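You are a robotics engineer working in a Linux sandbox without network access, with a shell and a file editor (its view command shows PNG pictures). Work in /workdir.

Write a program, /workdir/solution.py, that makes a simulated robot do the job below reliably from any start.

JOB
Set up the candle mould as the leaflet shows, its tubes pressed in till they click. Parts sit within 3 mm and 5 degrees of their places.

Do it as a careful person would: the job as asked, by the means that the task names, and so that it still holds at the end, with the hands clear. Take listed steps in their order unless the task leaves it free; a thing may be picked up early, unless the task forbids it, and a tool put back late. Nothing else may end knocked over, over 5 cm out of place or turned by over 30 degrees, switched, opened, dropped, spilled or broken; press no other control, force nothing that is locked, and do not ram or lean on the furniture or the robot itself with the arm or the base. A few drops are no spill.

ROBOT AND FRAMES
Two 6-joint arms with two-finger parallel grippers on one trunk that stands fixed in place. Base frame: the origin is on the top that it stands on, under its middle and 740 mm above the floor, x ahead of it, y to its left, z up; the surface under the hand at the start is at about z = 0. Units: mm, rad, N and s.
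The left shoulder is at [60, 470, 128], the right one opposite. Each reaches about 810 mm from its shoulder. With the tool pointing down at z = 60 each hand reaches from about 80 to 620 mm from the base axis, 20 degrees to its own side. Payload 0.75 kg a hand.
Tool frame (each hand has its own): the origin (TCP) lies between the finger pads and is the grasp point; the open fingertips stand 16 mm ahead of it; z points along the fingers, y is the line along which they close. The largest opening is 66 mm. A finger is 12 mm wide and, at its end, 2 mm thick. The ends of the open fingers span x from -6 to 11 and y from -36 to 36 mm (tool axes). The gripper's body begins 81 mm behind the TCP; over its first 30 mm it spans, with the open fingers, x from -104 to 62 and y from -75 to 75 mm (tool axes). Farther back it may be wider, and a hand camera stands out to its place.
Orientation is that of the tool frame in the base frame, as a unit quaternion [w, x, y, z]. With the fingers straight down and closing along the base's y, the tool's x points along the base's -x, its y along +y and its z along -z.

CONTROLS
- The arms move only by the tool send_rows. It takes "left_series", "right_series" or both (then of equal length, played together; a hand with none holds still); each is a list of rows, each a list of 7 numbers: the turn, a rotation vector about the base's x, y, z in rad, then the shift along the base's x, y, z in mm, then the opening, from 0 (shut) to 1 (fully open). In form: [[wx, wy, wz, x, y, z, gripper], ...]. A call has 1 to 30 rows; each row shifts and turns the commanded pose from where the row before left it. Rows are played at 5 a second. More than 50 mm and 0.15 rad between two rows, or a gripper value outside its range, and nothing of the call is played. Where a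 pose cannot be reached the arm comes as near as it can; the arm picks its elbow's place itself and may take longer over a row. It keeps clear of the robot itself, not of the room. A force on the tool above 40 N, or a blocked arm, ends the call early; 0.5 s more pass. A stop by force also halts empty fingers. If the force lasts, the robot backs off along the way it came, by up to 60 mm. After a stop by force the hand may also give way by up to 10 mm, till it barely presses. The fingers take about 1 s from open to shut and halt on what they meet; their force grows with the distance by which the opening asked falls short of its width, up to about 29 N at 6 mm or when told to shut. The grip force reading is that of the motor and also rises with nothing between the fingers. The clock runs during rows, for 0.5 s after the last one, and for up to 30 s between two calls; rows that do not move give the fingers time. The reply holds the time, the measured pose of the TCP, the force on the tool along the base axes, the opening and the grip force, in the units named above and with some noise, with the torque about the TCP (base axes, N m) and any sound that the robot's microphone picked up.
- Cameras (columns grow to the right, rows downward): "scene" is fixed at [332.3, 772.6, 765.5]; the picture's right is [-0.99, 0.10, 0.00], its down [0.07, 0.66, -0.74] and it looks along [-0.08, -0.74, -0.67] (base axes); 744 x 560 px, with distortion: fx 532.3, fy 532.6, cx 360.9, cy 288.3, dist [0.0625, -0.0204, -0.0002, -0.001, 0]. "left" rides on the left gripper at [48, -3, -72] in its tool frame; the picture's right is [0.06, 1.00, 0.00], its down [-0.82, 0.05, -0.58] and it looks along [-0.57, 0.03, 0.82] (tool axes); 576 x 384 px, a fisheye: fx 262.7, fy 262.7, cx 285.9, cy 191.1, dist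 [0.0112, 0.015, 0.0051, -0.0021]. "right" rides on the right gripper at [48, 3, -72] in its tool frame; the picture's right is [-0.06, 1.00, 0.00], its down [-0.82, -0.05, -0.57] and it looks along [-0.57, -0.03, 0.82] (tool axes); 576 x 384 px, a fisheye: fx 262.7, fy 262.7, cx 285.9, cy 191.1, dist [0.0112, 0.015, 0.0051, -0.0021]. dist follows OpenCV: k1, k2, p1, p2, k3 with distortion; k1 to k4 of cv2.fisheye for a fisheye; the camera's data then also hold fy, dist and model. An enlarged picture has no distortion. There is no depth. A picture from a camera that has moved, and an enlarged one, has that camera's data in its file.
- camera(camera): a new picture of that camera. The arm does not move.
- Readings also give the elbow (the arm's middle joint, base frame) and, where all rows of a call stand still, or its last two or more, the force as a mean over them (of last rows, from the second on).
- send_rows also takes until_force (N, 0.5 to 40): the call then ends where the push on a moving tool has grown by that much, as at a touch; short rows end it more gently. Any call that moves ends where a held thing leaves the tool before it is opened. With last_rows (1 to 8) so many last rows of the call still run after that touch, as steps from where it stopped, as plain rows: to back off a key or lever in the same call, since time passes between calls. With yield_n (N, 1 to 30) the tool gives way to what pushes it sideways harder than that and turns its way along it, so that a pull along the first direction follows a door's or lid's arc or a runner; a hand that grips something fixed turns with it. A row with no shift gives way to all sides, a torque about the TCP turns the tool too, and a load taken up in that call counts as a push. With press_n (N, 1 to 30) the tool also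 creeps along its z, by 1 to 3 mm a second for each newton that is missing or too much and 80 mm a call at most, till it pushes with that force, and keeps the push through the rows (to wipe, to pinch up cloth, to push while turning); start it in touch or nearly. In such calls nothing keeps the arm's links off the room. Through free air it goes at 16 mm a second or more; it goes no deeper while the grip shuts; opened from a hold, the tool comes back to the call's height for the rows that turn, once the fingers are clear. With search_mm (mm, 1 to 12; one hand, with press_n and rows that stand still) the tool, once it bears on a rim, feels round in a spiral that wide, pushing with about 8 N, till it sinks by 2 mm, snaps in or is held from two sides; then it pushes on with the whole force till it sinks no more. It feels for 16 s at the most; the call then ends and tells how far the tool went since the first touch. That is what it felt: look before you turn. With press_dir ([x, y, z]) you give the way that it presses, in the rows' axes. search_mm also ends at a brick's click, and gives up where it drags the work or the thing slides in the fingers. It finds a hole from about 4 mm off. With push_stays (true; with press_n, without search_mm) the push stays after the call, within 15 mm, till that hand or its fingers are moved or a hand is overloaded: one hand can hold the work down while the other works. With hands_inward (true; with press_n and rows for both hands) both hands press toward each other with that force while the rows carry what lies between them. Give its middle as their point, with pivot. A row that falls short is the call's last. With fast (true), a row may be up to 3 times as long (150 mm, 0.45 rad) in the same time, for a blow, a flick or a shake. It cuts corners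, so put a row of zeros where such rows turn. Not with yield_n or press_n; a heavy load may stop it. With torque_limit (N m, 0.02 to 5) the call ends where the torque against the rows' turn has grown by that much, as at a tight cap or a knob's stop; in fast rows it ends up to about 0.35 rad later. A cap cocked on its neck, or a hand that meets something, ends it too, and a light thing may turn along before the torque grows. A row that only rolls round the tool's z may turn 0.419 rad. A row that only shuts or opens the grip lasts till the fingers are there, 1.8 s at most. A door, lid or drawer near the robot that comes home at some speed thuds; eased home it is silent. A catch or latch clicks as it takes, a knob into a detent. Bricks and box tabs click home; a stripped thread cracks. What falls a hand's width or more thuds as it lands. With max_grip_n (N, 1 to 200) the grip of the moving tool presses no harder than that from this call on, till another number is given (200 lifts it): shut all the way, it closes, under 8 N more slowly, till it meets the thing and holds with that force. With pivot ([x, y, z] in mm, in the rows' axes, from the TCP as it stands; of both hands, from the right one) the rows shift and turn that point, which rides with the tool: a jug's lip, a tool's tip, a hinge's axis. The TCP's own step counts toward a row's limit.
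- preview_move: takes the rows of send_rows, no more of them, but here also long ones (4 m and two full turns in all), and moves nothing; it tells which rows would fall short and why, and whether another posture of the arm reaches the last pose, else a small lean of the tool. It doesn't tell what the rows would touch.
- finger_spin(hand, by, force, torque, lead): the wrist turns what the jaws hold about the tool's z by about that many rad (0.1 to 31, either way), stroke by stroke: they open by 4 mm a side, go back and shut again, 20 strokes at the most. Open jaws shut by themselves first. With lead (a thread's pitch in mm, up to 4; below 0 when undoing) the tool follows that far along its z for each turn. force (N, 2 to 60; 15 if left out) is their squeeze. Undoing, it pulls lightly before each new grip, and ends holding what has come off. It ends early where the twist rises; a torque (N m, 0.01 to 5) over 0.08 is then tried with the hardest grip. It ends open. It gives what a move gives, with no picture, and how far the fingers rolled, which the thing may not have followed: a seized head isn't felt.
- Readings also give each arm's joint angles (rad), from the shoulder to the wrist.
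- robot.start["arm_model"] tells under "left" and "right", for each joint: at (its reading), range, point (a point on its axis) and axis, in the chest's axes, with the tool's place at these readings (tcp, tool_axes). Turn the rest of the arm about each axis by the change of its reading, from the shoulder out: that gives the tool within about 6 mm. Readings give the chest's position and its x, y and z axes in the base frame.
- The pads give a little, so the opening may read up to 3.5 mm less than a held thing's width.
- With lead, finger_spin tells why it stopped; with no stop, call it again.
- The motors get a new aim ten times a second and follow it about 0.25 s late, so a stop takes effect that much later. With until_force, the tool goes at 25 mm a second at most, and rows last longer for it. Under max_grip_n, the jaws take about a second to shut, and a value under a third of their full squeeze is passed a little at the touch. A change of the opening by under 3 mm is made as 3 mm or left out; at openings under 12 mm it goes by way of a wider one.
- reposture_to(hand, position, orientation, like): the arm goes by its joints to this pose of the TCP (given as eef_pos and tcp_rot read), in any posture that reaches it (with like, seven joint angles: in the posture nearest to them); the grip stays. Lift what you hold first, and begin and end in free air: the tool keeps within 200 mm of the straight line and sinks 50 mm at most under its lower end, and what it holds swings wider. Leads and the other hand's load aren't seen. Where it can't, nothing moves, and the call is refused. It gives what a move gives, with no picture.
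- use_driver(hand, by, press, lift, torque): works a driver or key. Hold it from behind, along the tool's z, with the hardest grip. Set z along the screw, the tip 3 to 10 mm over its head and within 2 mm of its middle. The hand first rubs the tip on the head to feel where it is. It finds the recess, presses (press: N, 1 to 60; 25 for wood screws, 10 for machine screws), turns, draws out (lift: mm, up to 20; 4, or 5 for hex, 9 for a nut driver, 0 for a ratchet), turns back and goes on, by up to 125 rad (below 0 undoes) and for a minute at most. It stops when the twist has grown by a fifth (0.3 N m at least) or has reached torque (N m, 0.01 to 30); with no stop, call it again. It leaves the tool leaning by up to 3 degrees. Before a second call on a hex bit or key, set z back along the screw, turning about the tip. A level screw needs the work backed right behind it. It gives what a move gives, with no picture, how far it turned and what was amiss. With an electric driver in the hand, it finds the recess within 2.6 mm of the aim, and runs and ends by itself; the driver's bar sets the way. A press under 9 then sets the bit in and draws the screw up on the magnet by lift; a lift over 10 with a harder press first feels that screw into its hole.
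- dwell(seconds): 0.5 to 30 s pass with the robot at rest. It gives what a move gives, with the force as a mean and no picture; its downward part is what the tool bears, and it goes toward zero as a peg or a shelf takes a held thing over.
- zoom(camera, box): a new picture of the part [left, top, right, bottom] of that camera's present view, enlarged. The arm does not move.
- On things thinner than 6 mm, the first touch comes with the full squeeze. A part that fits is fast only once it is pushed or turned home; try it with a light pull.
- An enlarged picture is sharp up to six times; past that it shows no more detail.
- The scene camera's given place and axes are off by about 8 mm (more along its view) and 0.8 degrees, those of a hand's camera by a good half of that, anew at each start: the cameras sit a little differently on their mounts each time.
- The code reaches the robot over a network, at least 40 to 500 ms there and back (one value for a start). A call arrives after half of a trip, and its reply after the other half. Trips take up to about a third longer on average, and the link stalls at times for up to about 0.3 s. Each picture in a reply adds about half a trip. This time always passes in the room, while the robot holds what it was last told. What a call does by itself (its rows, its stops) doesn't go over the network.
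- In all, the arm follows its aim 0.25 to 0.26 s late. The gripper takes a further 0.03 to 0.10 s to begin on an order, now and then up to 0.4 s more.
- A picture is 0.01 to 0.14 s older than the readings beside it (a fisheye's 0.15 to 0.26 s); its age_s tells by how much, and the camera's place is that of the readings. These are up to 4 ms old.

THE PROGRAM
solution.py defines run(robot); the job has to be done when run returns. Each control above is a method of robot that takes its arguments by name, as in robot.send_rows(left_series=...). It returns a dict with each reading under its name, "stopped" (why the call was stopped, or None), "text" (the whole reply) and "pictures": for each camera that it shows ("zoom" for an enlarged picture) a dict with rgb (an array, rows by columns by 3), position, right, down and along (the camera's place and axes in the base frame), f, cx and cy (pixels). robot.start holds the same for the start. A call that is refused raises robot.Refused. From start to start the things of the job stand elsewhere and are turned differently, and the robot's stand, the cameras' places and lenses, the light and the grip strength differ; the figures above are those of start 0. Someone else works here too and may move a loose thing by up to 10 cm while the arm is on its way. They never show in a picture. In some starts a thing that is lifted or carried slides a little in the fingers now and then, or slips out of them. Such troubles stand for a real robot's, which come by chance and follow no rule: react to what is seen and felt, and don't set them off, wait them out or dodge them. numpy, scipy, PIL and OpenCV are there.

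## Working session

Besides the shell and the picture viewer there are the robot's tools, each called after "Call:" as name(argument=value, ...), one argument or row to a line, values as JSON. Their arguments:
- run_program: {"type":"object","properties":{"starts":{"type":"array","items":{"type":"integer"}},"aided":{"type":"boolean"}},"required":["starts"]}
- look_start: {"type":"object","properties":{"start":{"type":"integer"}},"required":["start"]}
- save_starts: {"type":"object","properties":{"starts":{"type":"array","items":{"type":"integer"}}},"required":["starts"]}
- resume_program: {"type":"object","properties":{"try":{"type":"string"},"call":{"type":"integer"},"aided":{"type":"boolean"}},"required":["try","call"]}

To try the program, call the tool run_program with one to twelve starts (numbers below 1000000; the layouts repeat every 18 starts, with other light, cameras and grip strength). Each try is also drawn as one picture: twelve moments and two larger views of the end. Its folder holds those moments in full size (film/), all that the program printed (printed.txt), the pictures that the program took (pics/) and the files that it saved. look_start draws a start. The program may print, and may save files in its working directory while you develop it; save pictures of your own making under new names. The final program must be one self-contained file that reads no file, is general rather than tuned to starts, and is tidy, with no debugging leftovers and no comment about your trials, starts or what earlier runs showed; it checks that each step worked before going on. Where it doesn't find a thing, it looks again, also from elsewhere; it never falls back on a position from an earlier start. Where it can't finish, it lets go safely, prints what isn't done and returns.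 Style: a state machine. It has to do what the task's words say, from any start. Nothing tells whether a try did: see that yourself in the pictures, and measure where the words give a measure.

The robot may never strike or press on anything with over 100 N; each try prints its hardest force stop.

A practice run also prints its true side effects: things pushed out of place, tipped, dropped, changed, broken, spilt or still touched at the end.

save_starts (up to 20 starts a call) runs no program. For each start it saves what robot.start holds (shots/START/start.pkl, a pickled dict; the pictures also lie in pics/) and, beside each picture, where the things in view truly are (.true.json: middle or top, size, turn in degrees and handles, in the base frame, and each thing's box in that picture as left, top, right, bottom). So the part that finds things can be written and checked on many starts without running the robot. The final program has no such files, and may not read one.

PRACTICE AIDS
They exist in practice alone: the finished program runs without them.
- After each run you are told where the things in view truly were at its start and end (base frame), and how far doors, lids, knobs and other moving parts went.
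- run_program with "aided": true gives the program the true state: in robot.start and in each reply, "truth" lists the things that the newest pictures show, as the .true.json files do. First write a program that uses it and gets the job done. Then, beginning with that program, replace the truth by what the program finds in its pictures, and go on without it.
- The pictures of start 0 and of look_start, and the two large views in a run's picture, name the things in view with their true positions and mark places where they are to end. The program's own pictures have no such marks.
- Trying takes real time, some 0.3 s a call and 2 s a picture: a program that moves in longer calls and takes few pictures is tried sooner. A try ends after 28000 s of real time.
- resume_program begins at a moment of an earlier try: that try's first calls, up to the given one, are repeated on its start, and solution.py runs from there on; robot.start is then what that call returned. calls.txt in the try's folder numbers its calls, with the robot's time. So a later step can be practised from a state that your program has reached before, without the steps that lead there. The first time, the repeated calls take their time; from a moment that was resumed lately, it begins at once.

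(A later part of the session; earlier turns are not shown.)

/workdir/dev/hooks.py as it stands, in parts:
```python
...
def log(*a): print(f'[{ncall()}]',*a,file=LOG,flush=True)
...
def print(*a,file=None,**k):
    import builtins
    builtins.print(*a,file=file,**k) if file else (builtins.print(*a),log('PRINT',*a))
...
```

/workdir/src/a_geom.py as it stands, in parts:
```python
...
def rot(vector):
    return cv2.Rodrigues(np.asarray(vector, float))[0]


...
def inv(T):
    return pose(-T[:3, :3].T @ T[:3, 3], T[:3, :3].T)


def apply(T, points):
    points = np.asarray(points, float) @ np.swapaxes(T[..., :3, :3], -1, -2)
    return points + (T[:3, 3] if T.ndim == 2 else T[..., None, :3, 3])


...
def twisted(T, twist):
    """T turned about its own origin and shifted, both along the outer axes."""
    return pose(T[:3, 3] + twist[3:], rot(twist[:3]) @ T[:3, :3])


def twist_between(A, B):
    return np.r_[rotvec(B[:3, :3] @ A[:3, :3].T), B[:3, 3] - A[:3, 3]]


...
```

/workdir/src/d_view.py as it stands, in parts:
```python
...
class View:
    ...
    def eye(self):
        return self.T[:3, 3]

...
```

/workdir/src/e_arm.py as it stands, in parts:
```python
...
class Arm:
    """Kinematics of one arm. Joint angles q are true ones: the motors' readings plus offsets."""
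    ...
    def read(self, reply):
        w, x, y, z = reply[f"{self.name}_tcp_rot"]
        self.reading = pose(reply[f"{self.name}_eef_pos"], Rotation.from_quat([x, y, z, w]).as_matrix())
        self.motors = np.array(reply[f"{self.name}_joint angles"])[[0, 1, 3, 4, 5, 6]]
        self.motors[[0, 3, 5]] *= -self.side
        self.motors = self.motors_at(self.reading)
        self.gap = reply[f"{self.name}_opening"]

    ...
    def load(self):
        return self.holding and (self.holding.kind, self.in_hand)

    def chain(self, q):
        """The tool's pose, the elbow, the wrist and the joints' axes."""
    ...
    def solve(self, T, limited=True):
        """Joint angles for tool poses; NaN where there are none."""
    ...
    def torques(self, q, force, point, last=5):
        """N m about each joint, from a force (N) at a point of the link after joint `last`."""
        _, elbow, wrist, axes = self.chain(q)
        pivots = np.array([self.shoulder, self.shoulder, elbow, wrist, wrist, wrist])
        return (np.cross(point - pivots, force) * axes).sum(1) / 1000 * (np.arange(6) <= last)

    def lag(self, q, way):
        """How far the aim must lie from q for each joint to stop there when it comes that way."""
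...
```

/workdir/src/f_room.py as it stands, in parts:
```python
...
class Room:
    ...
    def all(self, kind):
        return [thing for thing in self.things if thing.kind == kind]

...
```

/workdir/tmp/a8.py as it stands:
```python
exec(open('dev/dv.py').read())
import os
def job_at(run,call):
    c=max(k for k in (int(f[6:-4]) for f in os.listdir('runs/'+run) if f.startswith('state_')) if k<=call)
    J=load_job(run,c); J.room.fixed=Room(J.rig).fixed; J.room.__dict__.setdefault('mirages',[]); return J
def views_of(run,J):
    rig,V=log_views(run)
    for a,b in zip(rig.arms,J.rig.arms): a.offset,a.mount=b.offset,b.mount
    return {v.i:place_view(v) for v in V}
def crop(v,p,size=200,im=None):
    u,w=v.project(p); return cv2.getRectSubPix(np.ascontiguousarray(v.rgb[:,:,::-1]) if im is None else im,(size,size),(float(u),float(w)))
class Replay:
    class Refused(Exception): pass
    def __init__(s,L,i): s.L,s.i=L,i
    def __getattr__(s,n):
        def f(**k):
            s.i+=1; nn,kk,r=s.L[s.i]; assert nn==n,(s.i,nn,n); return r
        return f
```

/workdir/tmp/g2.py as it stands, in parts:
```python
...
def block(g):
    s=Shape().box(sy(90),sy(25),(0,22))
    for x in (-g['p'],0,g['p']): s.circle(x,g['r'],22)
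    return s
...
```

```bash
cd /workdir; cat src/a_geom.py; cat tmp/k3.py; cat dev/rec.py
```

```text
import itertools
from contextlib import suppress
from dataclasses import dataclass, replace

import cv2
import numpy as np
from scipy.optimize import least_squares
from scipy.spatial import ConvexHull
from scipy.spatial.transform import Rotation

X, Y, Z = np.eye(3)
DEG = np.pi / 180


# ------------------------------------------------------------------ poses (4 x 4 matrices, mm)

def unit(v):
    v = np.asarray(v, float)
    return v / np.maximum(np.linalg.norm(v, axis=-1, keepdims=True), 1e-12)


def wrap(angle):
    return (angle + np.pi) % (2 * np.pi) - np.pi


def rot(vector):
    return cv2.Rodrigues(np.asarray(vector, float))[0]


def rotvec(matrix):
    return Rotation.from_matrix(matrix[:3, :3]).as_rotvec()


def spin(axis, angles):
    """Turns about axis 0, 1 or 2, one for each angle."""
    angles = np.asarray(angles, float)
    i, j = (axis + 1) % 3, (axis + 2) % 3
    out = np.zeros(angles.shape + (3, 3))
    out[..., axis, axis] = 1
    out[..., i, i] = out[..., j, j] = np.cos(angles)
    out[..., j, i] = np.sin(angles)
    out[..., i, j] = -out[..., j, i]
    return out


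def pose(place=(0, 0, 0), turn=None):
    place, turn = np.asarray(place, float), np.eye(3) if turn is None else turn
    out = np.zeros(np.broadcast_shapes(place.shape[:-1], turn.shape[:-2]) + (4, 4))
    out[..., :3, :3], out[..., :3, 3], out[..., 3, 3] = turn, place, 1
    return out


def flat_pose(x, y, yaw, z=0.0):
    return pose((x, y, z), rot(Z * yaw))


def inv(T):
    return pose(-T[:3, :3].T @ T[:3, 3], T[:3, :3].T)


def apply(T, points):
    points = np.asarray(points, float) @ np.swapaxes(T[..., :3, :3], -1, -2)
    return points + (T[:3, 3] if T.ndim == 2 else T[..., None, :3, 3])


def shifted(T, shift):
    return pose(T[..., :3, 3] + shift, T[..., :3, :3])


def twisted(T, twist):
    """T turned about its own origin and shifted, both along the outer axes."""
    return pose(T[:3, 3] + twist[3:], rot(twist[:3]) @ T[:3, :3])


def twist_between(A, B):
    return np.r_[rotvec(B[:3, :3] @ A[:3, :3].T), B[:3, 3] - A[:3, 3]]


def yaw_of(v):
    return np.arctan2(v[1], v[0])


def angle_between(a, b):
    return np.arccos(np.clip(unit(a) @ unit(b), -1, 1))


def turn_onto(a, b):
    return rot(unit(np.cross(a, b)) * angle_between(a, b))


def slides(*directions):
    """Ways in which a pose may be off, as twists of one standard deviation."""
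    return np.array([np.r_[0, 0, 0, d] for d in directions], float)


def turns(T, pivot, *axes):
    return np.array([np.r_[a, np.cross(a, T[:3, 3] - pivot)] for a in axes], float)
exec(open('/workdir/dev/dv.py').read())
src=open('tmp/k2.py').read(); exec(src[src.index('J=[0'):src.index('for run,L in')])
for run in ('005_start7','005_start43'):
  log=pickle.load(open(f'runs/{run}/log.pkl','rb'))
  for h in ('left','right'):
    A=[]; prev=None
    for i,(n,k,d) in enumerate(log[:-1]):
        if n=='reposture_to' and k['hand']==h:
            c=kin0.ik(h,k['position'],kin0.q2R(k['orientation']))
            r=log[i+1][2] if log[i+1][0]=='dwell' else d
            q=np.array(r[h+'_joint angles'])
            if prev is not None and c is not None and np.abs(q-c).max()<.1 and q[5]>.3:
                fr,S,E,W,p,R=frames(h,q); F=np.array(r.get(h+'_mean force',r[h+'_wrist_force'])); Tq=np.array(r[h+'_wrist_torque'])
                tau=np.array([np.cross(p-o,F)@a/1000+Tq@a for o,a in fr])
                A.append(np.r_[(c-q)[J],(c-prev)[J],grav(h,q),tau])
            prev=q
    A=np.array(A); print(run,h,len(A))
    for j in range(6):
        e,dq,g,tau=A[:,j],A[:,6+j],A[:,12+j],A[:,18+j]; m=np.abs(dq)>.03; s=np.sign(dq)
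        Xm=np.c_[np.ones(len(e)),g,s,s*np.abs(g)][m]; c=np.linalg.lstsq(Xm,e[m],rcond=None)[0]
        X2=np.c_[tau,np.ones(len(e)),g]; c2=np.linalg.lstsq(X2,e,rcond=None)[0]
        print(' j',j,m.sum(),'mrad: const,g,sign,sign|g|',c*1e3,'res',round((e[m]-Xm@c).std()*1e3,2),' g range',np.array([g.min(),g.max()]),'| e~tau,1,g',c2*1e3,'res',round((e-X2@c2).std()*1e3,2))
import pickle,time,os,glob
class Rec:
    def __init__(s,robot): s.r=robot; s.log=[]; s.Refused=robot.Refused; s.start=robot.start; s.add('start',{},robot.start)
    def add(s,n,k,r):
        d={a:b for a,b in r.items() if a!='pictures'}
        d['pictures']={c:{a:b for a,b in p.items() if a!='rgb' or n=='start'} for c,p in r.get('pictures',{}).items()}
        s.log.append((n,k,d))
    def __getattr__(s,n):
        def f(**k):
            try: r=getattr(s.r,n)(**k)
            except s.Refused as e:
                s.log.append((n,k,{'refused':str(e),'pictures':{}})); raise
            s.add(n,k,r); return r
        return f
    def save(s): pickle.dump(s.log,open('log.pkl','wb'))
def rundir(run):
    if isinstance(run,int): return sorted(glob.glob(f'/workdir/runs/*_start{run}'))[-1]
    return f'/workdir/runs/{run}'
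def load_log(run):
    import cv2
    d=rundir(run); L=pickle.load(open(d+'/log.pkl','rb'))
    files=sorted([f for f in glob.glob(d+'/pics/*.png') if not os.path.basename(f).startswith('000_')],key=lambda f:int(os.path.basename(f).split('_')[0]))
    need=[(i,c,p) for i,(n,k,r) in enumerate(L) for c,p in r['pictures'].items() if 'rgb' not in p]
    for (i,c,p),f in zip(need,files[-len(need):]):
        assert f.endswith(c+'.png'),(i,c,f)
        p['rgb']=cv2.imread(f)[:,:,::-1]; p['file']=f
    return L
class End(BaseException): pass
class Replay:
    class Refused(Exception): pass
    def __init__(s,run,stop=None): s.log=load_log(run); s.start=s.log[0][2]; s.i=0; s.stop=stop or len(s.log)-1
    def __getattr__(s,n):
        def f(**k):
            if s.i>=s.stop: raise End('end of log')
            s.i+=1; m,kk,r=s.log[s.i]
            if m!=n: raise End(f'diverged at {s.i}: {n} vs {m}')
            if 'refused' in r: raise s.Refused(r['refused'])
            return r
        return f
```

```bash
cd /workdir; cat > tmp/b2.py <<'E'
exec(open('tmp/a8.py').read())
np.set_printoptions(precision=1,suppress=True,linewidth=200)
def events(run,name):
    L=pickle.load(open(f'runs/{run}/log.pkl','rb')); a=Arm(name,L[0][2]); aim=a.chain(a.aim)[0]; ev=[]; seg=0
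    for i,(n,k,r) in enumerate(L):
        if n!='send_rows' or name+'_series' not in k or 'refused' in r: continue
        rows=np.array(k[name+'_series']); A=[]
        for row in rows: aim=twisted(aim,row[:6]); A.append(aim)
        before=a.motors; a.read(r)
        if r['stopped'] or 'out of reach' in r['text']:
            ev.append(dict(i=i,stop=r['stopped'] or 'short',aim=aim,reading=a.reading)); aim=a.reading; seg+=1; continue
        if len(rows)>=4 and np.abs(rows[-3:-1,:6]).max()<1e-6 and np.abs(rows[-1,:6]).max()>1e-6:
            d=a.solve(A[-2],False)-a.solve(A[-1],False)
            way=np.sign(d)*(np.abs(d)>7e-4)
            ev.append(dict(i=i,seg=seg,aim=A[-2],way=way,motors=a.motors.copy(),travel=np.abs(a.motors-before).max(),force=np.array(r[name+'_wrist_force']),last=A[-1]))
    return a,ev
if __name__=='__main__':
  for run in sys.argv[1:]:
    for name in ('left','right'):
        a,ev=events(run,name); print(run,name)
        for e in ev:
            if 'stop' in e: print(e['i'],'STOP',e['stop'][:70]); continue
            if e['travel']<0.15: continue
            P=a.chain(e['motors']+a.lag(e['motors'],e['way']))[0]; t=twist_between(e['aim'],P)
            print(e['i'],'rot(tool) mrad',e['aim'][:3,:3].T@t[:3]*1e3,'pos',t[3:],'q',e['motors'])
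E
python tmp/b2.py 028_start100 | head -60
```

```text
028_start100 left
2 rot(tool) mrad [ 0.1 -1.1 -5.4] pos [ 0.  -0.2 -1.1] q [-0.9 -0.2  1.7 -0.5  0.9 -2.7]
6 rot(tool) mrad [ 0.1 -6.  -8.2] pos [ 0.3 -0.4 -3.6] q [-0.6 -0.9  2.3 -0.8  0.8 -2.7]
9 rot(tool) mrad [-2.6 -0.8 -0.7] pos [ 0.5 -1.2 -0.7] q [-0.7 -0.5  1.9 -0.8  1.8 -1.5]
11 rot(tool) mrad [-1.4  5.8  1.9] pos [-0.5 -0.1  0.3] q [-1.1 -0.2  1.5 -0.2  1.8  0.1]
14 rot(tool) mrad [ 4.4  4.1 -1. ] pos [-2.1  0.8 -1.9] q [-0.5 -0.4  1.8  0.6  1.6  2. ]
16 rot(tool) mrad [-2.3 -0.7  0.3] pos [-0.6 -3.2 -0.6] q [-0.8  0.1  1.3  0.5  1.4  2.1]
19 rot(tool) mrad [-5.9  9.1 -4.3] pos [-0.4 -0.9  0.3] q [-0.7  0.   1.3 -0.2  1.3  2.5]
22 rot(tool) mrad [-5.5  8.4 -2.9] pos [-0.6  1.1 -1.6] q [-0.1 -0.5  1.8  0.1  1.4 -0.1]
47 rot(tool) mrad [ 0.8 10.9  0.1] pos [-1.8  0.6 -0.2] q [-0.7 -0.2  2.1 -0.2  1.9 -0.2]
49 rot(tool) mrad [-4.6  2.9  1.3] pos [ 0.8 -0.3 -0.9] q [-1.3  0.2  1.6 -0.3  1.8 -0.6]
51 rot(tool) mrad [-7.9  3.3  2.1] pos [ 1.4 -1.  -0.2] q [-1.1  0.3  1.3 -0.   1.1  0.1]
54 rot(tool) mrad [-5.2  7.7 -6. ] pos [ 0.7 -0.6 -3.2] q [-1.1  0.4  1.6 -0.   0.7  0.1]
67 rot(tool) mrad [ -2.1 -11.6   3.7] pos [-3.   1.3 -4.2] q [-1.5  0.3  1.9  1.6  0.6  1.2]
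82 rot(tool) mrad [ 1.  13.  -4.3] pos [-1.2  3.3 -3.4] q [-1.5 -0.4  2.1 -0.1  1.2  0.4]
85 rot(tool) mrad [-3.8  0.5 -8.2] pos [ 0.7  1.6 -1. ] q [-1.4 -0.3  2.5 -0.2  0.6  0.5]
97 rot(tool) mrad [ 2.1  2.8 -5.1] pos [-1.3  1.8 -0.3] q [-1.5 -0.2  2.4 -0.2  0.6  0.5]
99 STOP stopped in row 5 (left hand): the held thing left the tool; the comman
103 rot(tool) mrad [ -5.2 -17.9  -5.4] pos [ 0.4 -2.6  4.9] q [-0.1 -0.5  1.8  0.   1.4 -0. ]
109 rot(tool) mrad [-10.  -19.4   1.5] pos [ 2.4 -3.   4.7] q [-1.2 -0.1  1.8 -0.6  1.6 -1.2]
111 rot(tool) mrad [-18.6 -16.1  -0.4] pos [-1.8 -2.9  2.3] q [-1.1 -0.1  1.9 -0.6  1.4 -1.2]
113 rot(tool) mrad [ -9.5 -10.2  -3.1] pos [ 0.8 -3.3  2.9] q [-1.2 -0.4  2.1 -0.3  1.   0.9]
116 rot(tool) mrad [-10.1 -14.2  -0.2] pos [ 0.8 -3.   3.5] q [-1.2 -0.2  2.4 -0.5  0.6  1.1]
126 rot(tool) mrad [ -9.  -13.1  -4.4] pos [ 0.5 -3.3  3.2] q [-1.2 -0.1  2.4 -0.5  0.6  1.1]
129 rot(tool) mrad [ -2.4 -30.9   6.8] pos [-1.5 -1.2 -0.9] q [-1.6  0.3  2.   1.4  0.9  1.2]
162 rot(tool) mrad [-8.2 -4.2 -0.6] pos [-0.7 -1.   2.8] q [-0.9 -0.7  2.2  0.   1.6 -0.4]
165 rot(tool) mrad [-14.  -11.4  -1.2] pos [ 0.  -1.2  2.1] q [-0.9 -0.6  2.6  0.   1.1 -0.4]
175 rot(tool) mrad [ -8.  -15.1  -6.6] pos [ 0.3 -4.   6. ] q [-0.9 -0.6  2.7  0.   1.  -0.4]
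177 rot(tool) mrad [-25.2 -14.5  -0. ] pos [-3.2  0.1  3.4] q [-0.3 -0.   2.1  0.   1.  -1.3]
178 rot(tool) mrad [-21.5 -10.7   1.4] pos [-2.8 -0.8  2.7] q [-0.3  0.   2.2  0.1  0.9 -1.4]
181 rot(tool) mrad [ -5.6 -17.3   3.8] pos [ 2.  -5.3  5.6] q [-0.3 -0.   2.2  0.   1.  -1.3]
183 rot(tool) mrad [ -2.7 -16.   -1.3] pos [ 1.8 -0.7  5.8] q [ 0.1 -0.2  2.1 -0.6  1.3 -1.3]
185 rot(tool) mrad [-21.8 -16.3  -1.3] pos [-0.5 -0.6  3.4] q [-0.8 -0.1  2.   0.5  1.5 -1.8]
188 rot(tool) mrad [-12.2 -15.3  11.3] pos [-0.9 -1.5  5.2] q [-0.8  0.1  2.2  0.6  1.1 -2.1]
201 rot(tool) mrad [-11.1 -14.8  -2.9] pos [ 0.2 -1.   3.7] q [-1.6  0.9  0.8  1.   1.5  1.5]
214 STOP stopped in row 8 (left hand): the force on the tool passed its limit a
215 rot(tool) mrad [-79.9  15.  -57.8] pos [ -7.5 -13.5  15.5] q [-1.6  1.2  0.2  0.9  1.8  1.9]
219 STOP short
223 STOP short
225 STOP short
227 STOP short
229 STOP short
231 STOP short
233 rot(tool) mrad [-35.6  -2.9 -24.1] pos [-1.6  3.4 24.6] q [-0.3 -0.2  2.1  0.1  1.1  0.2]
234 rot(tool) mrad [-38.1 -20.4 -28.5] pos [ 0.8  4.2 33.5] q [-0.2 -0.1  2.4 -0.1  0.7  0.4]
235 STOP stopped in row 5 (left hand): the force on the tool passed its limit a
237 rot(tool) mrad [ -3.9 -20.2   6.4] pos [ 2.4 -2.1  4.7] q [-0.2 -0.1  2.2 -0.1  1.   0.5]
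238 rot(tool) mrad [ -2.  -17.4  -4. ] pos [ 2.3 -0.3  2.3] q [-0.2 -0.6  1.8  0.2  1.4 -0.2]
262 rot(tool) mrad [ -5.5 -16.   -2.5] pos [4.8 0.2 3.7] q [-0.   0.2  1.7 -0.4  1.8 -0.6]
264 rot(tool) mrad [-7.3 -9.2 -4.1] pos [2.1 0.8 1.1] q [ 0.3 -0.5  2.3 -0.8  1.2  1. ]
267 rot(tool) mrad [ 1.5 -7.8 -4.7] pos [ 1.4 -0.9  4.2] q [ 0.3 -0.2  2.6 -1.1  0.8  1.6]
269 rot(tool) mrad [  0.  -12.4  -2. ] pos [ 3.4 -1.   3.9] q [ 0.2 -0.1  2.6 -1.3  0.7  1.8]
275 rot(tool) mrad [  4.8 -10.   -1.8] pos [ 0.4 -1.8  3.4] q [ 0.1 -0.1  2.6 -1.5  0.6  1.9]
279 rot(tool) mrad [ -8.1 -21.6   3.2] pos [ 6.2 -0.2  4.8] q [ 0.1 -0.2  2.6 -1.4  0.6  1.8]
282 STOP short
284 STOP short
286 STOP stopped in row 16 (left hand): the held thing left the tool; the comma
290 rot(tool) mrad [  1.4 -27.7 -16.5] pos [ 5.1 -0.1 10.4] q [-0.1 -0.6  1.9  0.3  1.3 -0.1]
028_start100 right
1 rot(tool) mrad [ 3.4  7.1 -2.9] pos [ 0.1 -0.6 -0.4] q [ 0.1 -0.6  1.8 -0.1  1.4  0.1]
```

```bash
cd /workdir; cat > tmp/b3.py <<'E'
import sys; sys.argv=sys.argv[:1]
exec(open('tmp/b2.py').read().split("if __name__")[0])
import re
D=[]
for run in sorted(os.listdir('runs')):
    if not os.path.exists(f'runs/{run}/log.pkl'): continue
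    L=pickle.load(open(f'runs/{run}/log.pkl','rb'))
    if L[0][2]['clock']>1: continue
    bad=set(); lo=None
    for l in open(f'runs/{run}/out.txt'):
        m=re.match(r'\[(\d+)\]\s+(.*)',l)
        if not m: continue
        c,t=int(m[1]),m[2]
        if t.startswith('lined'): lo=c
        if t.startswith('lowered'): bad|=set(range(lo+1,c+1))
        if t.startswith('>> carry'): bad.add(c)
        if t.startswith('push'): bad|={c+1,c+2}
    for name in ('left','right'):
        a,ev=events(run,name); a.lens=None
        for e in ev: e['free']=e['i'] not in bad
        D.append((run,name,a.shoulder,ev))
pickle.dump(D,open('tmp/lag.pkl','wb')); print(len(D),sum(len(d[3]) for d in D))
E
python tmp/b3.py
cat > tmp/b4.py <<'E'
exec(open('tmp/a8.py').read())
np.set_printoptions(precision=2,suppress=True,linewidth=200)
D=pickle.load(open('tmp/lag.pkl','rb'))
def mk(sh):
    a=Arm.__new__(Arm); a.shoulder=sh; a.lag_error=np.zeros((6,2)); return a
def jac(a,q):
    tool,elbow,wrist,axes=a.chain(q); piv=np.array([a.shoulder,a.shoulder,elbow,wrist,wrist,wrist])
    return np.vstack([axes.T,np.cross(axes,tool[:3,3]-piv).T])
def load(a,q):
    tool, elbow, wrist, _ = a.chain(q)
    weights = ((7.8, 0.3 * a.shoulder + 0.7 * elbow, 1), (7.4, 0.45 * elbow + 0.55 * wrist, 2),(8.8, apply(tool, (-10, 0, -115)), 5))
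    return sum(a.torques(q, -Z * weight, point, last) for weight, point, last in weights)
# precompute
for run,name,sh,ev in D:
    a=mk(sh)
    for e in ev:
        if 'stop' in e: continue
        m=e['motors']; e['J']=jac(a,m); e['load']=load(a,m); e['r']=twist_between(e['aim'],a.chain(m+a.lag(m,e['way']))[0]); e['R']=e['aim'][:3,:3]
pickle.dump(D,open('tmp/lag2.pkl','wb'))
# batch fit: per segment offsets, look at joint residuals
A=[];C=[]
for run,name,sh,ev in D:
    E=[e for e in ev if 'stop' not in e and e['seg']==0 and e['free'] and e['travel']>.15 and np.abs(e['way']).all()]
    if len(E)<12: continue
    H=np.vstack([np.linalg.solve(e['J'],np.block([[e['R'],np.zeros((3,3))],[np.zeros((3,3)),np.eye(3)]])) for e in E]); y=np.concatenate([np.linalg.solve(e['J'],e['r']) for e in E])
    w=np.ones(len(y))
    for _ in range(6):
        c=np.linalg.lstsq(H*w[:,None],y*w,rcond=None)[0]; r=y-H@c; w=1/np.sqrt(1+(r/.006)**2)
    C.append(np.r_[c[:3]*1e3,c[3:]])
    for e,x in zip(E,r.reshape(-1,6)): A.append((x,e['way'],e['load'],e['motors'],len(C)))
C=np.array(C); print('start offset mean',C.mean(0),'sd',C.std(0))
x,way,ld,q,idx=[np.array(k) for k in zip(*A)]
for j in range(6):
    Xm=np.c_[np.ones(len(x)),ld[:,j],way[:,j],way[:,j]*np.abs(ld[:,j])]; ok=np.abs(x[:,j])<.03; c=np.linalg.lstsq(Xm[ok],x[ok,j],rcond=None)[0]; r=x[:,j]-Xm@c
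    per=np.array([np.linalg.lstsq(Xm[ok&(idx==i)][:,:3],r[ok&(idx==i)],rcond=None)[0] for i in np.unique(idx)]); r2=r-(Xm[:,:3]*per[idx-1]).sum(1)
    print(j,'sd',(x[ok,j].std()*1e3).round(2),'coef',c*1e3,'res',(r[ok].std()*1e3).round(2),'per-run sd',per.std(0)*1e3,'res',(r2[ok].std()*1e3).round(2),'load sd',ld[:,j].std().round(2),(~ok).sum())
E
python tmp/b4.py
```

```text
78 7653
start offset mean [ 0.07  0.84  0.05  0.27  0.08 -0.55] sd [1.7  1.35 1.58 0.57 0.69 0.55]
0 sd 3.62 coef [-0.06  0.    0.05  0.  ] res 3.62 per-run sd [0.64 0.   0.88] res 3.46 load sd 0.0 0
1 sd 3.65 coef [ 0.61  0.11 -1.01  0.33] res 3.53 per-run sd [1.9  0.44 0.85] res 3.3 load sd 2.52 1
2 sd 5.52 coef [ 4.61 -0.89  1.04  0.28] res 5.09 per-run sd [12.42  3.11  1.15] res 4.85 load sd 0.34 2
3 sd 4.93 coef [-0.26  8.38  2.94 -0.18] res 3.81 per-run sd [0.86 3.8  1.12] res 3.53 load sd 0.29 3
4 sd 4.15 coef [0.55 2.6  1.35 0.51] res 3.88 per-run sd [0.87 3.58 0.88] res 3.65 load sd 0.25 1
5 sd 5.05 coef [  0.1  -59.29   1.77 -16.77] res 4.72 per-run sd [ 0.82 88.78  1.14] res 4.47 load sd 0.01 3
```

```bash
cd /workdir; cat > tmp/b5.py <<'E'
import pickle,numpy as np,sys
np.set_printoptions(precision=2,suppress=True,linewidth=200)
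D=pickle.load(open('tmp/lag2.pkl','rb'))
ST=np.array([4.5, 2, 6.8, 6, 3.5, 6.5])*1e-3
for run,name,sh,ev in D:
    prev=None
    for e in ev:
        if 'stop' in e: continue
        e['Ji']=np.linalg.inv(e['J']); e['dq']=np.abs(e['motors']-prev) if prev is not None else np.ones(6); prev=e['motors']
def old(ev):
    out=[]; le=np.zeros((6,2)); P=np.tile(np.diag([3e-3,1.5e-3])**2,(6,1,1)); c=np.zeros(6); un=2
    for e in ev:
        if 'stop' in e: un=2; c=np.zeros(6); continue
        if not e['free']: continue
        way=e['way']; cw=np.r_[e['R']@c[:3],c[3:]]
        miss=e['Ji']@(cw-e['r'])-le[:,0]-way*le[:,1]; miss*=np.abs(way)
        out.append((e['travel'],np.linalg.norm((e['J']@miss)[3:]),e['seg']))
        if un:
            d=e['J']@miss; c-=np.r_[e['R'].T@d[:3],d[3:]]; un-=1; continue
        for j in np.flatnonzero(way):
            d=P[j]+np.diag([.6e-3+3e-3*min(e['travel'],1),.3e-3])**2; s=np.array([1,way[j]]); g=d@s/(s@d@s+.8e-3**2); le[j]+=g*np.clip(miss[j],-.02,.02); P[j]=d-np.outer(g,s@d)
        le[:,1]=np.clip(le[:,1],-.7*ST,.008)
    return out
def new(ev,sl=3.5e-3,L=.2,q0=.6e-3,ss=1.5e-3,qs=.3e-3,nz=.8e-3,big=0,mix=0,qc=0,d3=0,gate=30,Ls=1e9,s0=0):
    out=[]; x=np.zeros(18); P=np.diag(np.r_[[2e-3]*3,[.7]*3,[sl]*6,[ss]*6]**2)
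    for e in ev:
        if 'stop' in e: x[:6]=0; P[:6]=0; P[:,:6]=0; P[:6,:6]=np.diag([.03]*3+[12.]*3)**2; continue
        if not e['free']: continue
        way=e['way']; keep=np.ones(18); tr=e['dq']*(1-mix)+mix*e['dq'].max(); keep[6:12]=np.exp(-tr/L); keep[12:]=np.exp(-tr/Ls)
        x*=keep; P=P*np.outer(keep,keep)+np.diag(np.r_[[(qc*3e-3)**2]*3,[qc**2]*3,sl**2*(1-keep[6:12]**2)+q0**2,qs**2+ss**2*(1-keep[12:]**2)])
        B=np.zeros((6,6)); B[:3,:3]=e['R']; B[3:,3:]=np.eye(3)
        H=np.hstack([-e['Ji']@B,np.eye(6),np.diag(way)])
        y=-e['Ji']@e['r']+d3*e['load']*np.array([0,0,0,1,.3,0])+s0*way*np.array([0,0,1,2.9,1.3,1.8])*1e-3; miss=y-H@x
        out.append((e['travel'],np.linalg.norm((e['J']@(miss*np.abs(way)))[3:]),e['seg']))
        S=H@P@H.T+np.diag(np.where(way!=0,nz**2+(big*np.minimum(e['dq'],.3)/.3)**2,ST**2)); Si=np.linalg.inv(S); m=miss@Si@miss
        K=P@H.T@Si/max(1,m/gate)**.5; x+=K@miss; P-=K@H@P
    return out
def ev_(f,**k):
    o=np.array([r for d in D for r in f(d[3],**k)]); s=[]
    for lo,hi in ((0,.03),(.03,.15),(.15,9)):
        e=o[(o[:,0]>=lo)&(o[:,0]<hi),1]; s.append(f'n{len(e)} mean {np.minimum(e,8).mean():.3f} med {np.median(e):.2f} p90 {np.percentile(e,90):.2f} p99 {np.percentile(e,99):.1f}')
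    print(f.__name__,k,' | '.join(s),flush=True)
if __name__=='__main__':
    ev_(old); ev_(new)
    for k,vs in dict(sl=(2.5e-3,5e-3),L=(.05,.1,.5),q0=(.2e-3,1.2e-3),qs=(.1e-3,.6e-3),nz=(.5e-3,1.3e-3,2e-3),big=(2e-3,4e-3),mix=(.3,1),qc=(.1,),d3=(8e-3,),gate=(12,100),Ls=(.3,),s0=(1,)).items():
        for v in vs: ev_(new,**{k:v})
E
python tmp/b5.py
```

```text
old {} n2635 mean 1.474 med 1.29 p90 2.54 p99 4.8 | n1382 mean 1.990 med 1.71 p90 3.52 p99 7.1 | n2420 mean 2.833 med 2.53 p90 4.97 p99 10.7
new {} n2635 mean 1.455 med 1.29 p90 2.57 p99 4.4 | n1382 mean 1.757 med 1.60 p90 2.94 p99 4.7 | n2420 mean 2.190 med 1.98 p90 3.74 p99 6.2
new {'sl': 0.0025} n2635 mean 1.435 med 1.27 p90 2.48 p99 4.3 | n1382 mean 1.752 med 1.58 p90 2.98 p99 4.6 | n2420 mean 2.168 med 1.95 p90 3.69 p99 6.2
new {'sl': 0.005} n2635 mean 1.480 med 1.30 p90 2.62 p99 4.5 | n1382 mean 1.772 med 1.62 p90 2.92 p99 4.8 | n2420 mean 2.223 med 2.01 p90 3.76 p99 6.3
new {'L': 0.05} n2635 mean 1.446 med 1.27 p90 2.54 p99 4.3 | n1382 mean 1.876 med 1.73 p90 3.18 p99 5.1 | n2420 mean 2.234 med 2.02 p90 3.86 p99 6.1
new {'L': 0.1} n2635 mean 1.454 med 1.28 p90 2.56 p99 4.3 | n1382 mean 1.781 med 1.62 p90 3.00 p99 4.7 | n2420 mean 2.220 med 2.00 p90 3.82 p99 6.2
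new {'L': 0.5} n2635 mean 1.449 med 1.29 p90 2.52 p99 4.3 | n1382 mean 1.777 med 1.60 p90 2.94 p99 4.9 | n2420 mean 2.131 med 1.91 p90 3.64 p99 6.3
new {'q0': 0.0002} n2635 mean 1.460 med 1.29 p90 2.57 p99 4.5 | n1382 mean 1.765 med 1.60 p90 2.96 p99 4.7 | n2420 mean 2.198 med 1.98 p90 3.76 p99 6.3
new {'q0': 0.0012} n2635 mean 1.459 med 1.29 p90 2.57 p99 4.4 | n1382 mean 1.755 med 1.59 p90 2.88 p99 4.7 | n2420 mean 2.182 med 1.98 p90 3.71 p99 6.2
new {'qs': 0.0001} n2635 mean 1.446 med 1.26 p90 2.50 p99 4.5 | n1382 mean 1.733 med 1.57 p90 2.87 p99 4.8 | n2420 mean 2.177 med 1.97 p90 3.71 p99 6.2
new {'qs': 0.0006} n2635 mean 1.498 med 1.33 p90 2.61 p99 4.5 | n1382 mean 1.813 med 1.66 p90 3.07 p99 4.8 | n2420 mean 2.225 med 2.00 p90 3.76 p99 6.6
new {'nz': 0.0005} n2635 mean 1.486 med 1.31 p90 2.62 p99 4.5 | n1382 mean 1.782 med 1.63 p90 2.96 p99 4.8 | n2420 mean 2.202 med 1.99 p90 3.74 p99 6.3
new {'nz': 0.0013} n2635 mean 1.417 med 1.26 p90 2.44 p99 4.3 | n1382 mean 1.723 med 1.56 p90 2.86 p99 4.6 | n2420 mean 2.172 med 1.96 p90 3.71 p99 6.2
new {'nz': 0.002} n2635 mean 1.402 med 1.25 p90 2.41 p99 4.2 | n1382 mean 1.705 med 1.55 p90 2.86 p99 4.5 | n2420 mean 2.158 med 1.96 p90 3.70 p99 6.1
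new {'big': 0.002} n2635 mean 1.449 med 1.28 p90 2.52 p99 4.4 | n1382 mean 1.759 med 1.60 p90 2.93 p99 4.7 | n2420 mean 2.177 med 1.97 p90 3.70 p99 6.1
new {'big': 0.004} n2635 mean 1.456 med 1.30 p90 2.53 p99 4.5 | n1382 mean 1.836 med 1.68 p90 3.14 p99 5.0 | n2420 mean 2.186 med 1.98 p90 3.70 p99 6.1
new {'mix': 0.3} n2635 mean 1.447 med 1.29 p90 2.56 p99 4.3 | n1382 mean 1.726 med 1.58 p90 2.82 p99 4.6 | n2420 mean 2.174 med 1.95 p90 3.76 p99 5.9
new {'mix': 1} n2635 mean 1.455 med 1.29 p90 2.57 p99 4.3 | n1382 mean 1.725 med 1.58 p90 2.88 p99 4.6 | n2420 mean 2.212 med 1.99 p90 3.81 p99 5.8
new {'qc': 0.1} n2635 mean 1.441 med 1.27 p90 2.52 p99 4.5 | n1382 mean 1.727 med 1.55 p90 2.92 p99 4.7 | n2420 mean 2.098 med 1.90 p90 3.57 p99 6.1
new {'d3': 0.008} n2635 mean 1.453 med 1.29 p90 2.56 p99 4.5 | n1382 mean 1.757 med 1.60 p90 2.92 p99 4.7 | n2420 mean 2.093 med 1.90 p90 3.54 p99 5.8
new {'gate': 12} n2635 mean 1.436 med 1.27 p90 2.47 p99 4.3 | n1382 mean 1.747 med 1.56 p90 2.96 p99 4.7 | n2420 mean 2.166 med 1.96 p90 3.70 p99 6.1
new {'gate': 100} n2635 mean 1.458 med 1.30 p90 2.56 p99 4.4 | n1382 mean 1.778 med 1.60 p90 2.96 p99 4.6 | n2420 mean 2.207 med 1.98 p90 3.76 p99 6.3
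new {'Ls': 0.3} n2635 mean 1.569 med 1.38 p90 2.77 p99 4.6 | n1382 mean 1.863 med 1.66 p90 3.29 p99 5.2 | n2420 mean 2.298 med 2.09 p90 3.76 p99 6.0
new {'s0': 1} n2635 mean 1.453 med 1.29 p90 2.56 p99 4.4 | n1382 mean 1.755 med 1.60 p90 2.93 p99 4.6 | n2420 mean 2.183 med 1.96 p90 3.74 p99 6.3
```

```bash
cd /workdir; cat > tmp/b6.py <<'E'
exec(open('tmp/b5.py').read().split("if __name__")[0])
base=dict(sl=2.5e-3,L=.5,q0=.6e-3,qs=.1e-3,nz=2e-3,mix=1,qc=.05,gate=12)
ev_(new,**base)
for k,vs in dict(sl=(1.8e-3,3.5e-3),L=(.25,1,2),q0=(.3e-3,1e-3),qs=(.03e-3,.2e-3),nz=(1.5e-3,2.7e-3),mix=(0,.3),qc=(0,.15),d3=(8e-3,),gate=(6,25),ss=(.8e-3,2.5e-3)).items():
    for v in vs: print(k,v,end=' '); ev_(new,**{**base,k:v})
E
python tmp/b6.py | sed 's/new {[^}]*}//'
```

```text
 n2635 mean 1.420 med 1.26 p90 2.42 p99 4.5 | n1382 mean 1.706 med 1.52 p90 2.90 p99 4.8 | n2420 mean 2.079 med 1.87 p90 3.53 p99 5.8
sl 0.0018  n2635 mean 1.462 med 1.30 p90 2.49 p99 4.4 | n1382 mean 1.755 med 1.56 p90 3.11 p99 5.3 | n2420 mean 2.072 med 1.88 p90 3.51 p99 5.8
sl 0.0035  n2635 mean 1.408 med 1.23 p90 2.42 p99 4.4 | n1382 mean 1.680 med 1.50 p90 2.84 p99 4.6 | n2420 mean 2.093 med 1.89 p90 3.54 p99 5.8
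L 0.25  n2635 mean 1.432 med 1.27 p90 2.45 p99 4.4 | n1382 mean 1.736 med 1.54 p90 3.01 p99 4.9 | n2420 mean 2.120 med 1.91 p90 3.58 p99 5.8
L 1  n2635 mean 1.416 med 1.26 p90 2.41 p99 4.6 | n1382 mean 1.700 med 1.54 p90 2.90 p99 4.9 | n2420 mean 2.021 med 1.83 p90 3.43 p99 5.9
L 2  n2635 mean 1.415 med 1.25 p90 2.42 p99 4.5 | n1382 mean 1.700 med 1.52 p90 2.93 p99 5.0 | n2420 mean 1.963 med 1.76 p90 3.35 p99 5.8
q0 0.0003  n2635 mean 1.429 med 1.27 p90 2.44 p99 4.5 | n1382 mean 1.705 med 1.51 p90 2.92 p99 4.8 | n2420 mean 2.079 med 1.88 p90 3.54 p99 5.8
q0 0.001  n2635 mean 1.415 med 1.24 p90 2.43 p99 4.5 | n1382 mean 1.708 med 1.53 p90 2.89 p99 4.9 | n2420 mean 2.079 med 1.88 p90 3.52 p99 5.8
qs 3e-05  n2635 mean 1.435 med 1.27 p90 2.45 p99 4.6 | n1382 mean 1.713 med 1.53 p90 2.94 p99 4.8 | n2420 mean 2.083 med 1.88 p90 3.53 p99 5.9
qs 0.0002  n2635 mean 1.411 med 1.25 p90 2.40 p99 4.4 | n1382 mean 1.708 med 1.50 p90 2.88 p99 4.9 | n2420 mean 2.080 med 1.87 p90 3.56 p99 5.8
nz 0.0015  n2635 mean 1.408 med 1.24 p90 2.43 p99 4.5 | n1382 mean 1.692 med 1.49 p90 2.87 p99 4.8 | n2420 mean 2.067 med 1.87 p90 3.53 p99 5.8
nz 0.0027  n2635 mean 1.464 med 1.30 p90 2.50 p99 4.5 | n1382 mean 1.749 med 1.57 p90 3.06 p99 5.0 | n2420 mean 2.100 med 1.89 p90 3.53 p99 5.9
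mix 0  n2635 mean 1.412 med 1.26 p90 2.42 p99 4.6 | n1382 mean 1.701 med 1.49 p90 2.88 p99 5.1 | n2420 mean 1.988 med 1.80 p90 3.38 p99 5.9
mix 0.3  n2635 mean 1.413 med 1.25 p90 2.42 p99 4.5 | n1382 mean 1.698 med 1.50 p90 2.90 p99 4.8 | n2420 mean 2.032 med 1.83 p90 3.45 p99 5.9
qc 0  n2635 mean 1.436 med 1.27 p90 2.45 p99 4.5 | n1382 mean 1.737 med 1.56 p90 2.98 p99 4.9 | n2420 mean 2.141 med 1.93 p90 3.62 p99 5.8
qc 0.15  n2635 mean 1.406 med 1.24 p90 2.40 p99 4.5 | n1382 mean 1.695 med 1.51 p90 2.89 p99 4.7 | n2420 mean 2.035 med 1.84 p90 3.45 p99 5.9
d3 0.008  n2635 mean 1.404 med 1.24 p90 2.41 p99 4.5 | n1382 mean 1.682 med 1.50 p90 2.86 p99 4.9 | n2420 mean 1.947 med 1.78 p90 3.27 p99 5.3
gate 6  n2635 mean 1.450 med 1.28 p90 2.49 p99 4.5 | n1382 mean 1.739 med 1.55 p90 2.99 p99 5.3 | n2420 mean 2.082 med 1.87 p90 3.52 p99 5.8
gate 25  n2635 mean 1.410 med 1.25 p90 2.40 p99 4.4 | n1382 mean 1.688 med 1.51 p90 2.88 p99 4.6 | n2420 mean 2.083 med 1.88 p90 3.54 p99 5.8
ss 0.0008  n2635 mean 1.439 med 1.27 p90 2.46 p99 4.6 | n1382 mean 1.728 med 1.54 p90 2.97 p99 4.9 | n2420 mean 2.098 med 1.89 p90 3.54 p99 5.9
ss 0.0025  n2635 mean 1.418 med 1.26 p90 2.42 p99 4.5 | n1382 mean 1.701 med 1.51 p90 2.89 p99 4.8 | n2420 mean 2.086 med 1.88 p90 3.52 p99 5.8
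```

```bash
cd /workdir; cat > tmp/b7.py <<'E'
exec(open('tmp/a8.py').read())
np.set_printoptions(precision=1,suppress=True,linewidth=200)
D=pickle.load(open('tmp/lag2.pkl','rb'))
for run,name,sh,ev in D:
    a=Arm.__new__(Arm); a.shoulder=sh; a.lag_error=np.zeros((6,2))
    for k,e in enumerate(ev):
        if 'stop' in e:
            F=list(itertools.takewhile(lambda f:'stop' not in f,ev[k+1:])); F=[f for f in F if f['free'] and f['travel']>.15]
            if len(F)<2: continue
            c=np.median([np.r_[f['R'].T@f['r'][:3]*1e3,f['r'][3:]] for f in F],0); m=a.solve(e['reading'],False); t=twist_between(e['reading'],a.chain(m+a.lag(m,0))[0])
            print(run,name,e['i'],e['stop'][25:60],len(F),'offset',c,'lag',np.r_[e['reading'][:3,:3].T@t[:3]*1e3,t[3:]])
E
python tmp/b7.py
```

```text
015_start47 left 147 nd): the held thing left the tool;  18 offset [-27.8  -7.1  10.8   1.4  -1.4   8.6] lag [-24.1  -1.9  12.    3.   -1.9  11.8]
025_start80 right 212 and): the held thing left the tool; 3 offset [ -0.8 -16.5  -2.1   1.3   3.7   6.1] lag [ -4.5 -21.7  -1.3   0.7   3.5   7.2]
025_start82 left 135  3 offset [ -2.7   2.5 -10.7   1.4   0.1   1.7] lag [ 4.7 -9.6 -1.1  1.8 -2.8  2.8]
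027_start94 left 168 nd): the held thing left the tool;  34 offset [10.6  4.6 -6.9  1.4 -0.2  1.8] lag [10.5  8.5 -6.1  2.1 -1.4  4. ]
028_start100 left 99 nd): the held thing left the tool;  15 offset [-10.1 -15.3  -0.4   0.   -1.2   3.4] lag [ -9.7 -15.7  -0.4   0.3  -3.4   5.6]
028_start100 left 231  2 offset [-36.9 -11.6 -26.3  -0.4   3.8  29. ] lag [-22.1  -6.5 -22.6  -0.8   2.3  14.7]
028_start100 left 235 nd): the force on the tool passed i 7 offset [ -2.  -12.4  -2.5   2.3  -0.9   3.7] lag [ -6.  -16.2   0.4   4.   -0.8   4.5]
```

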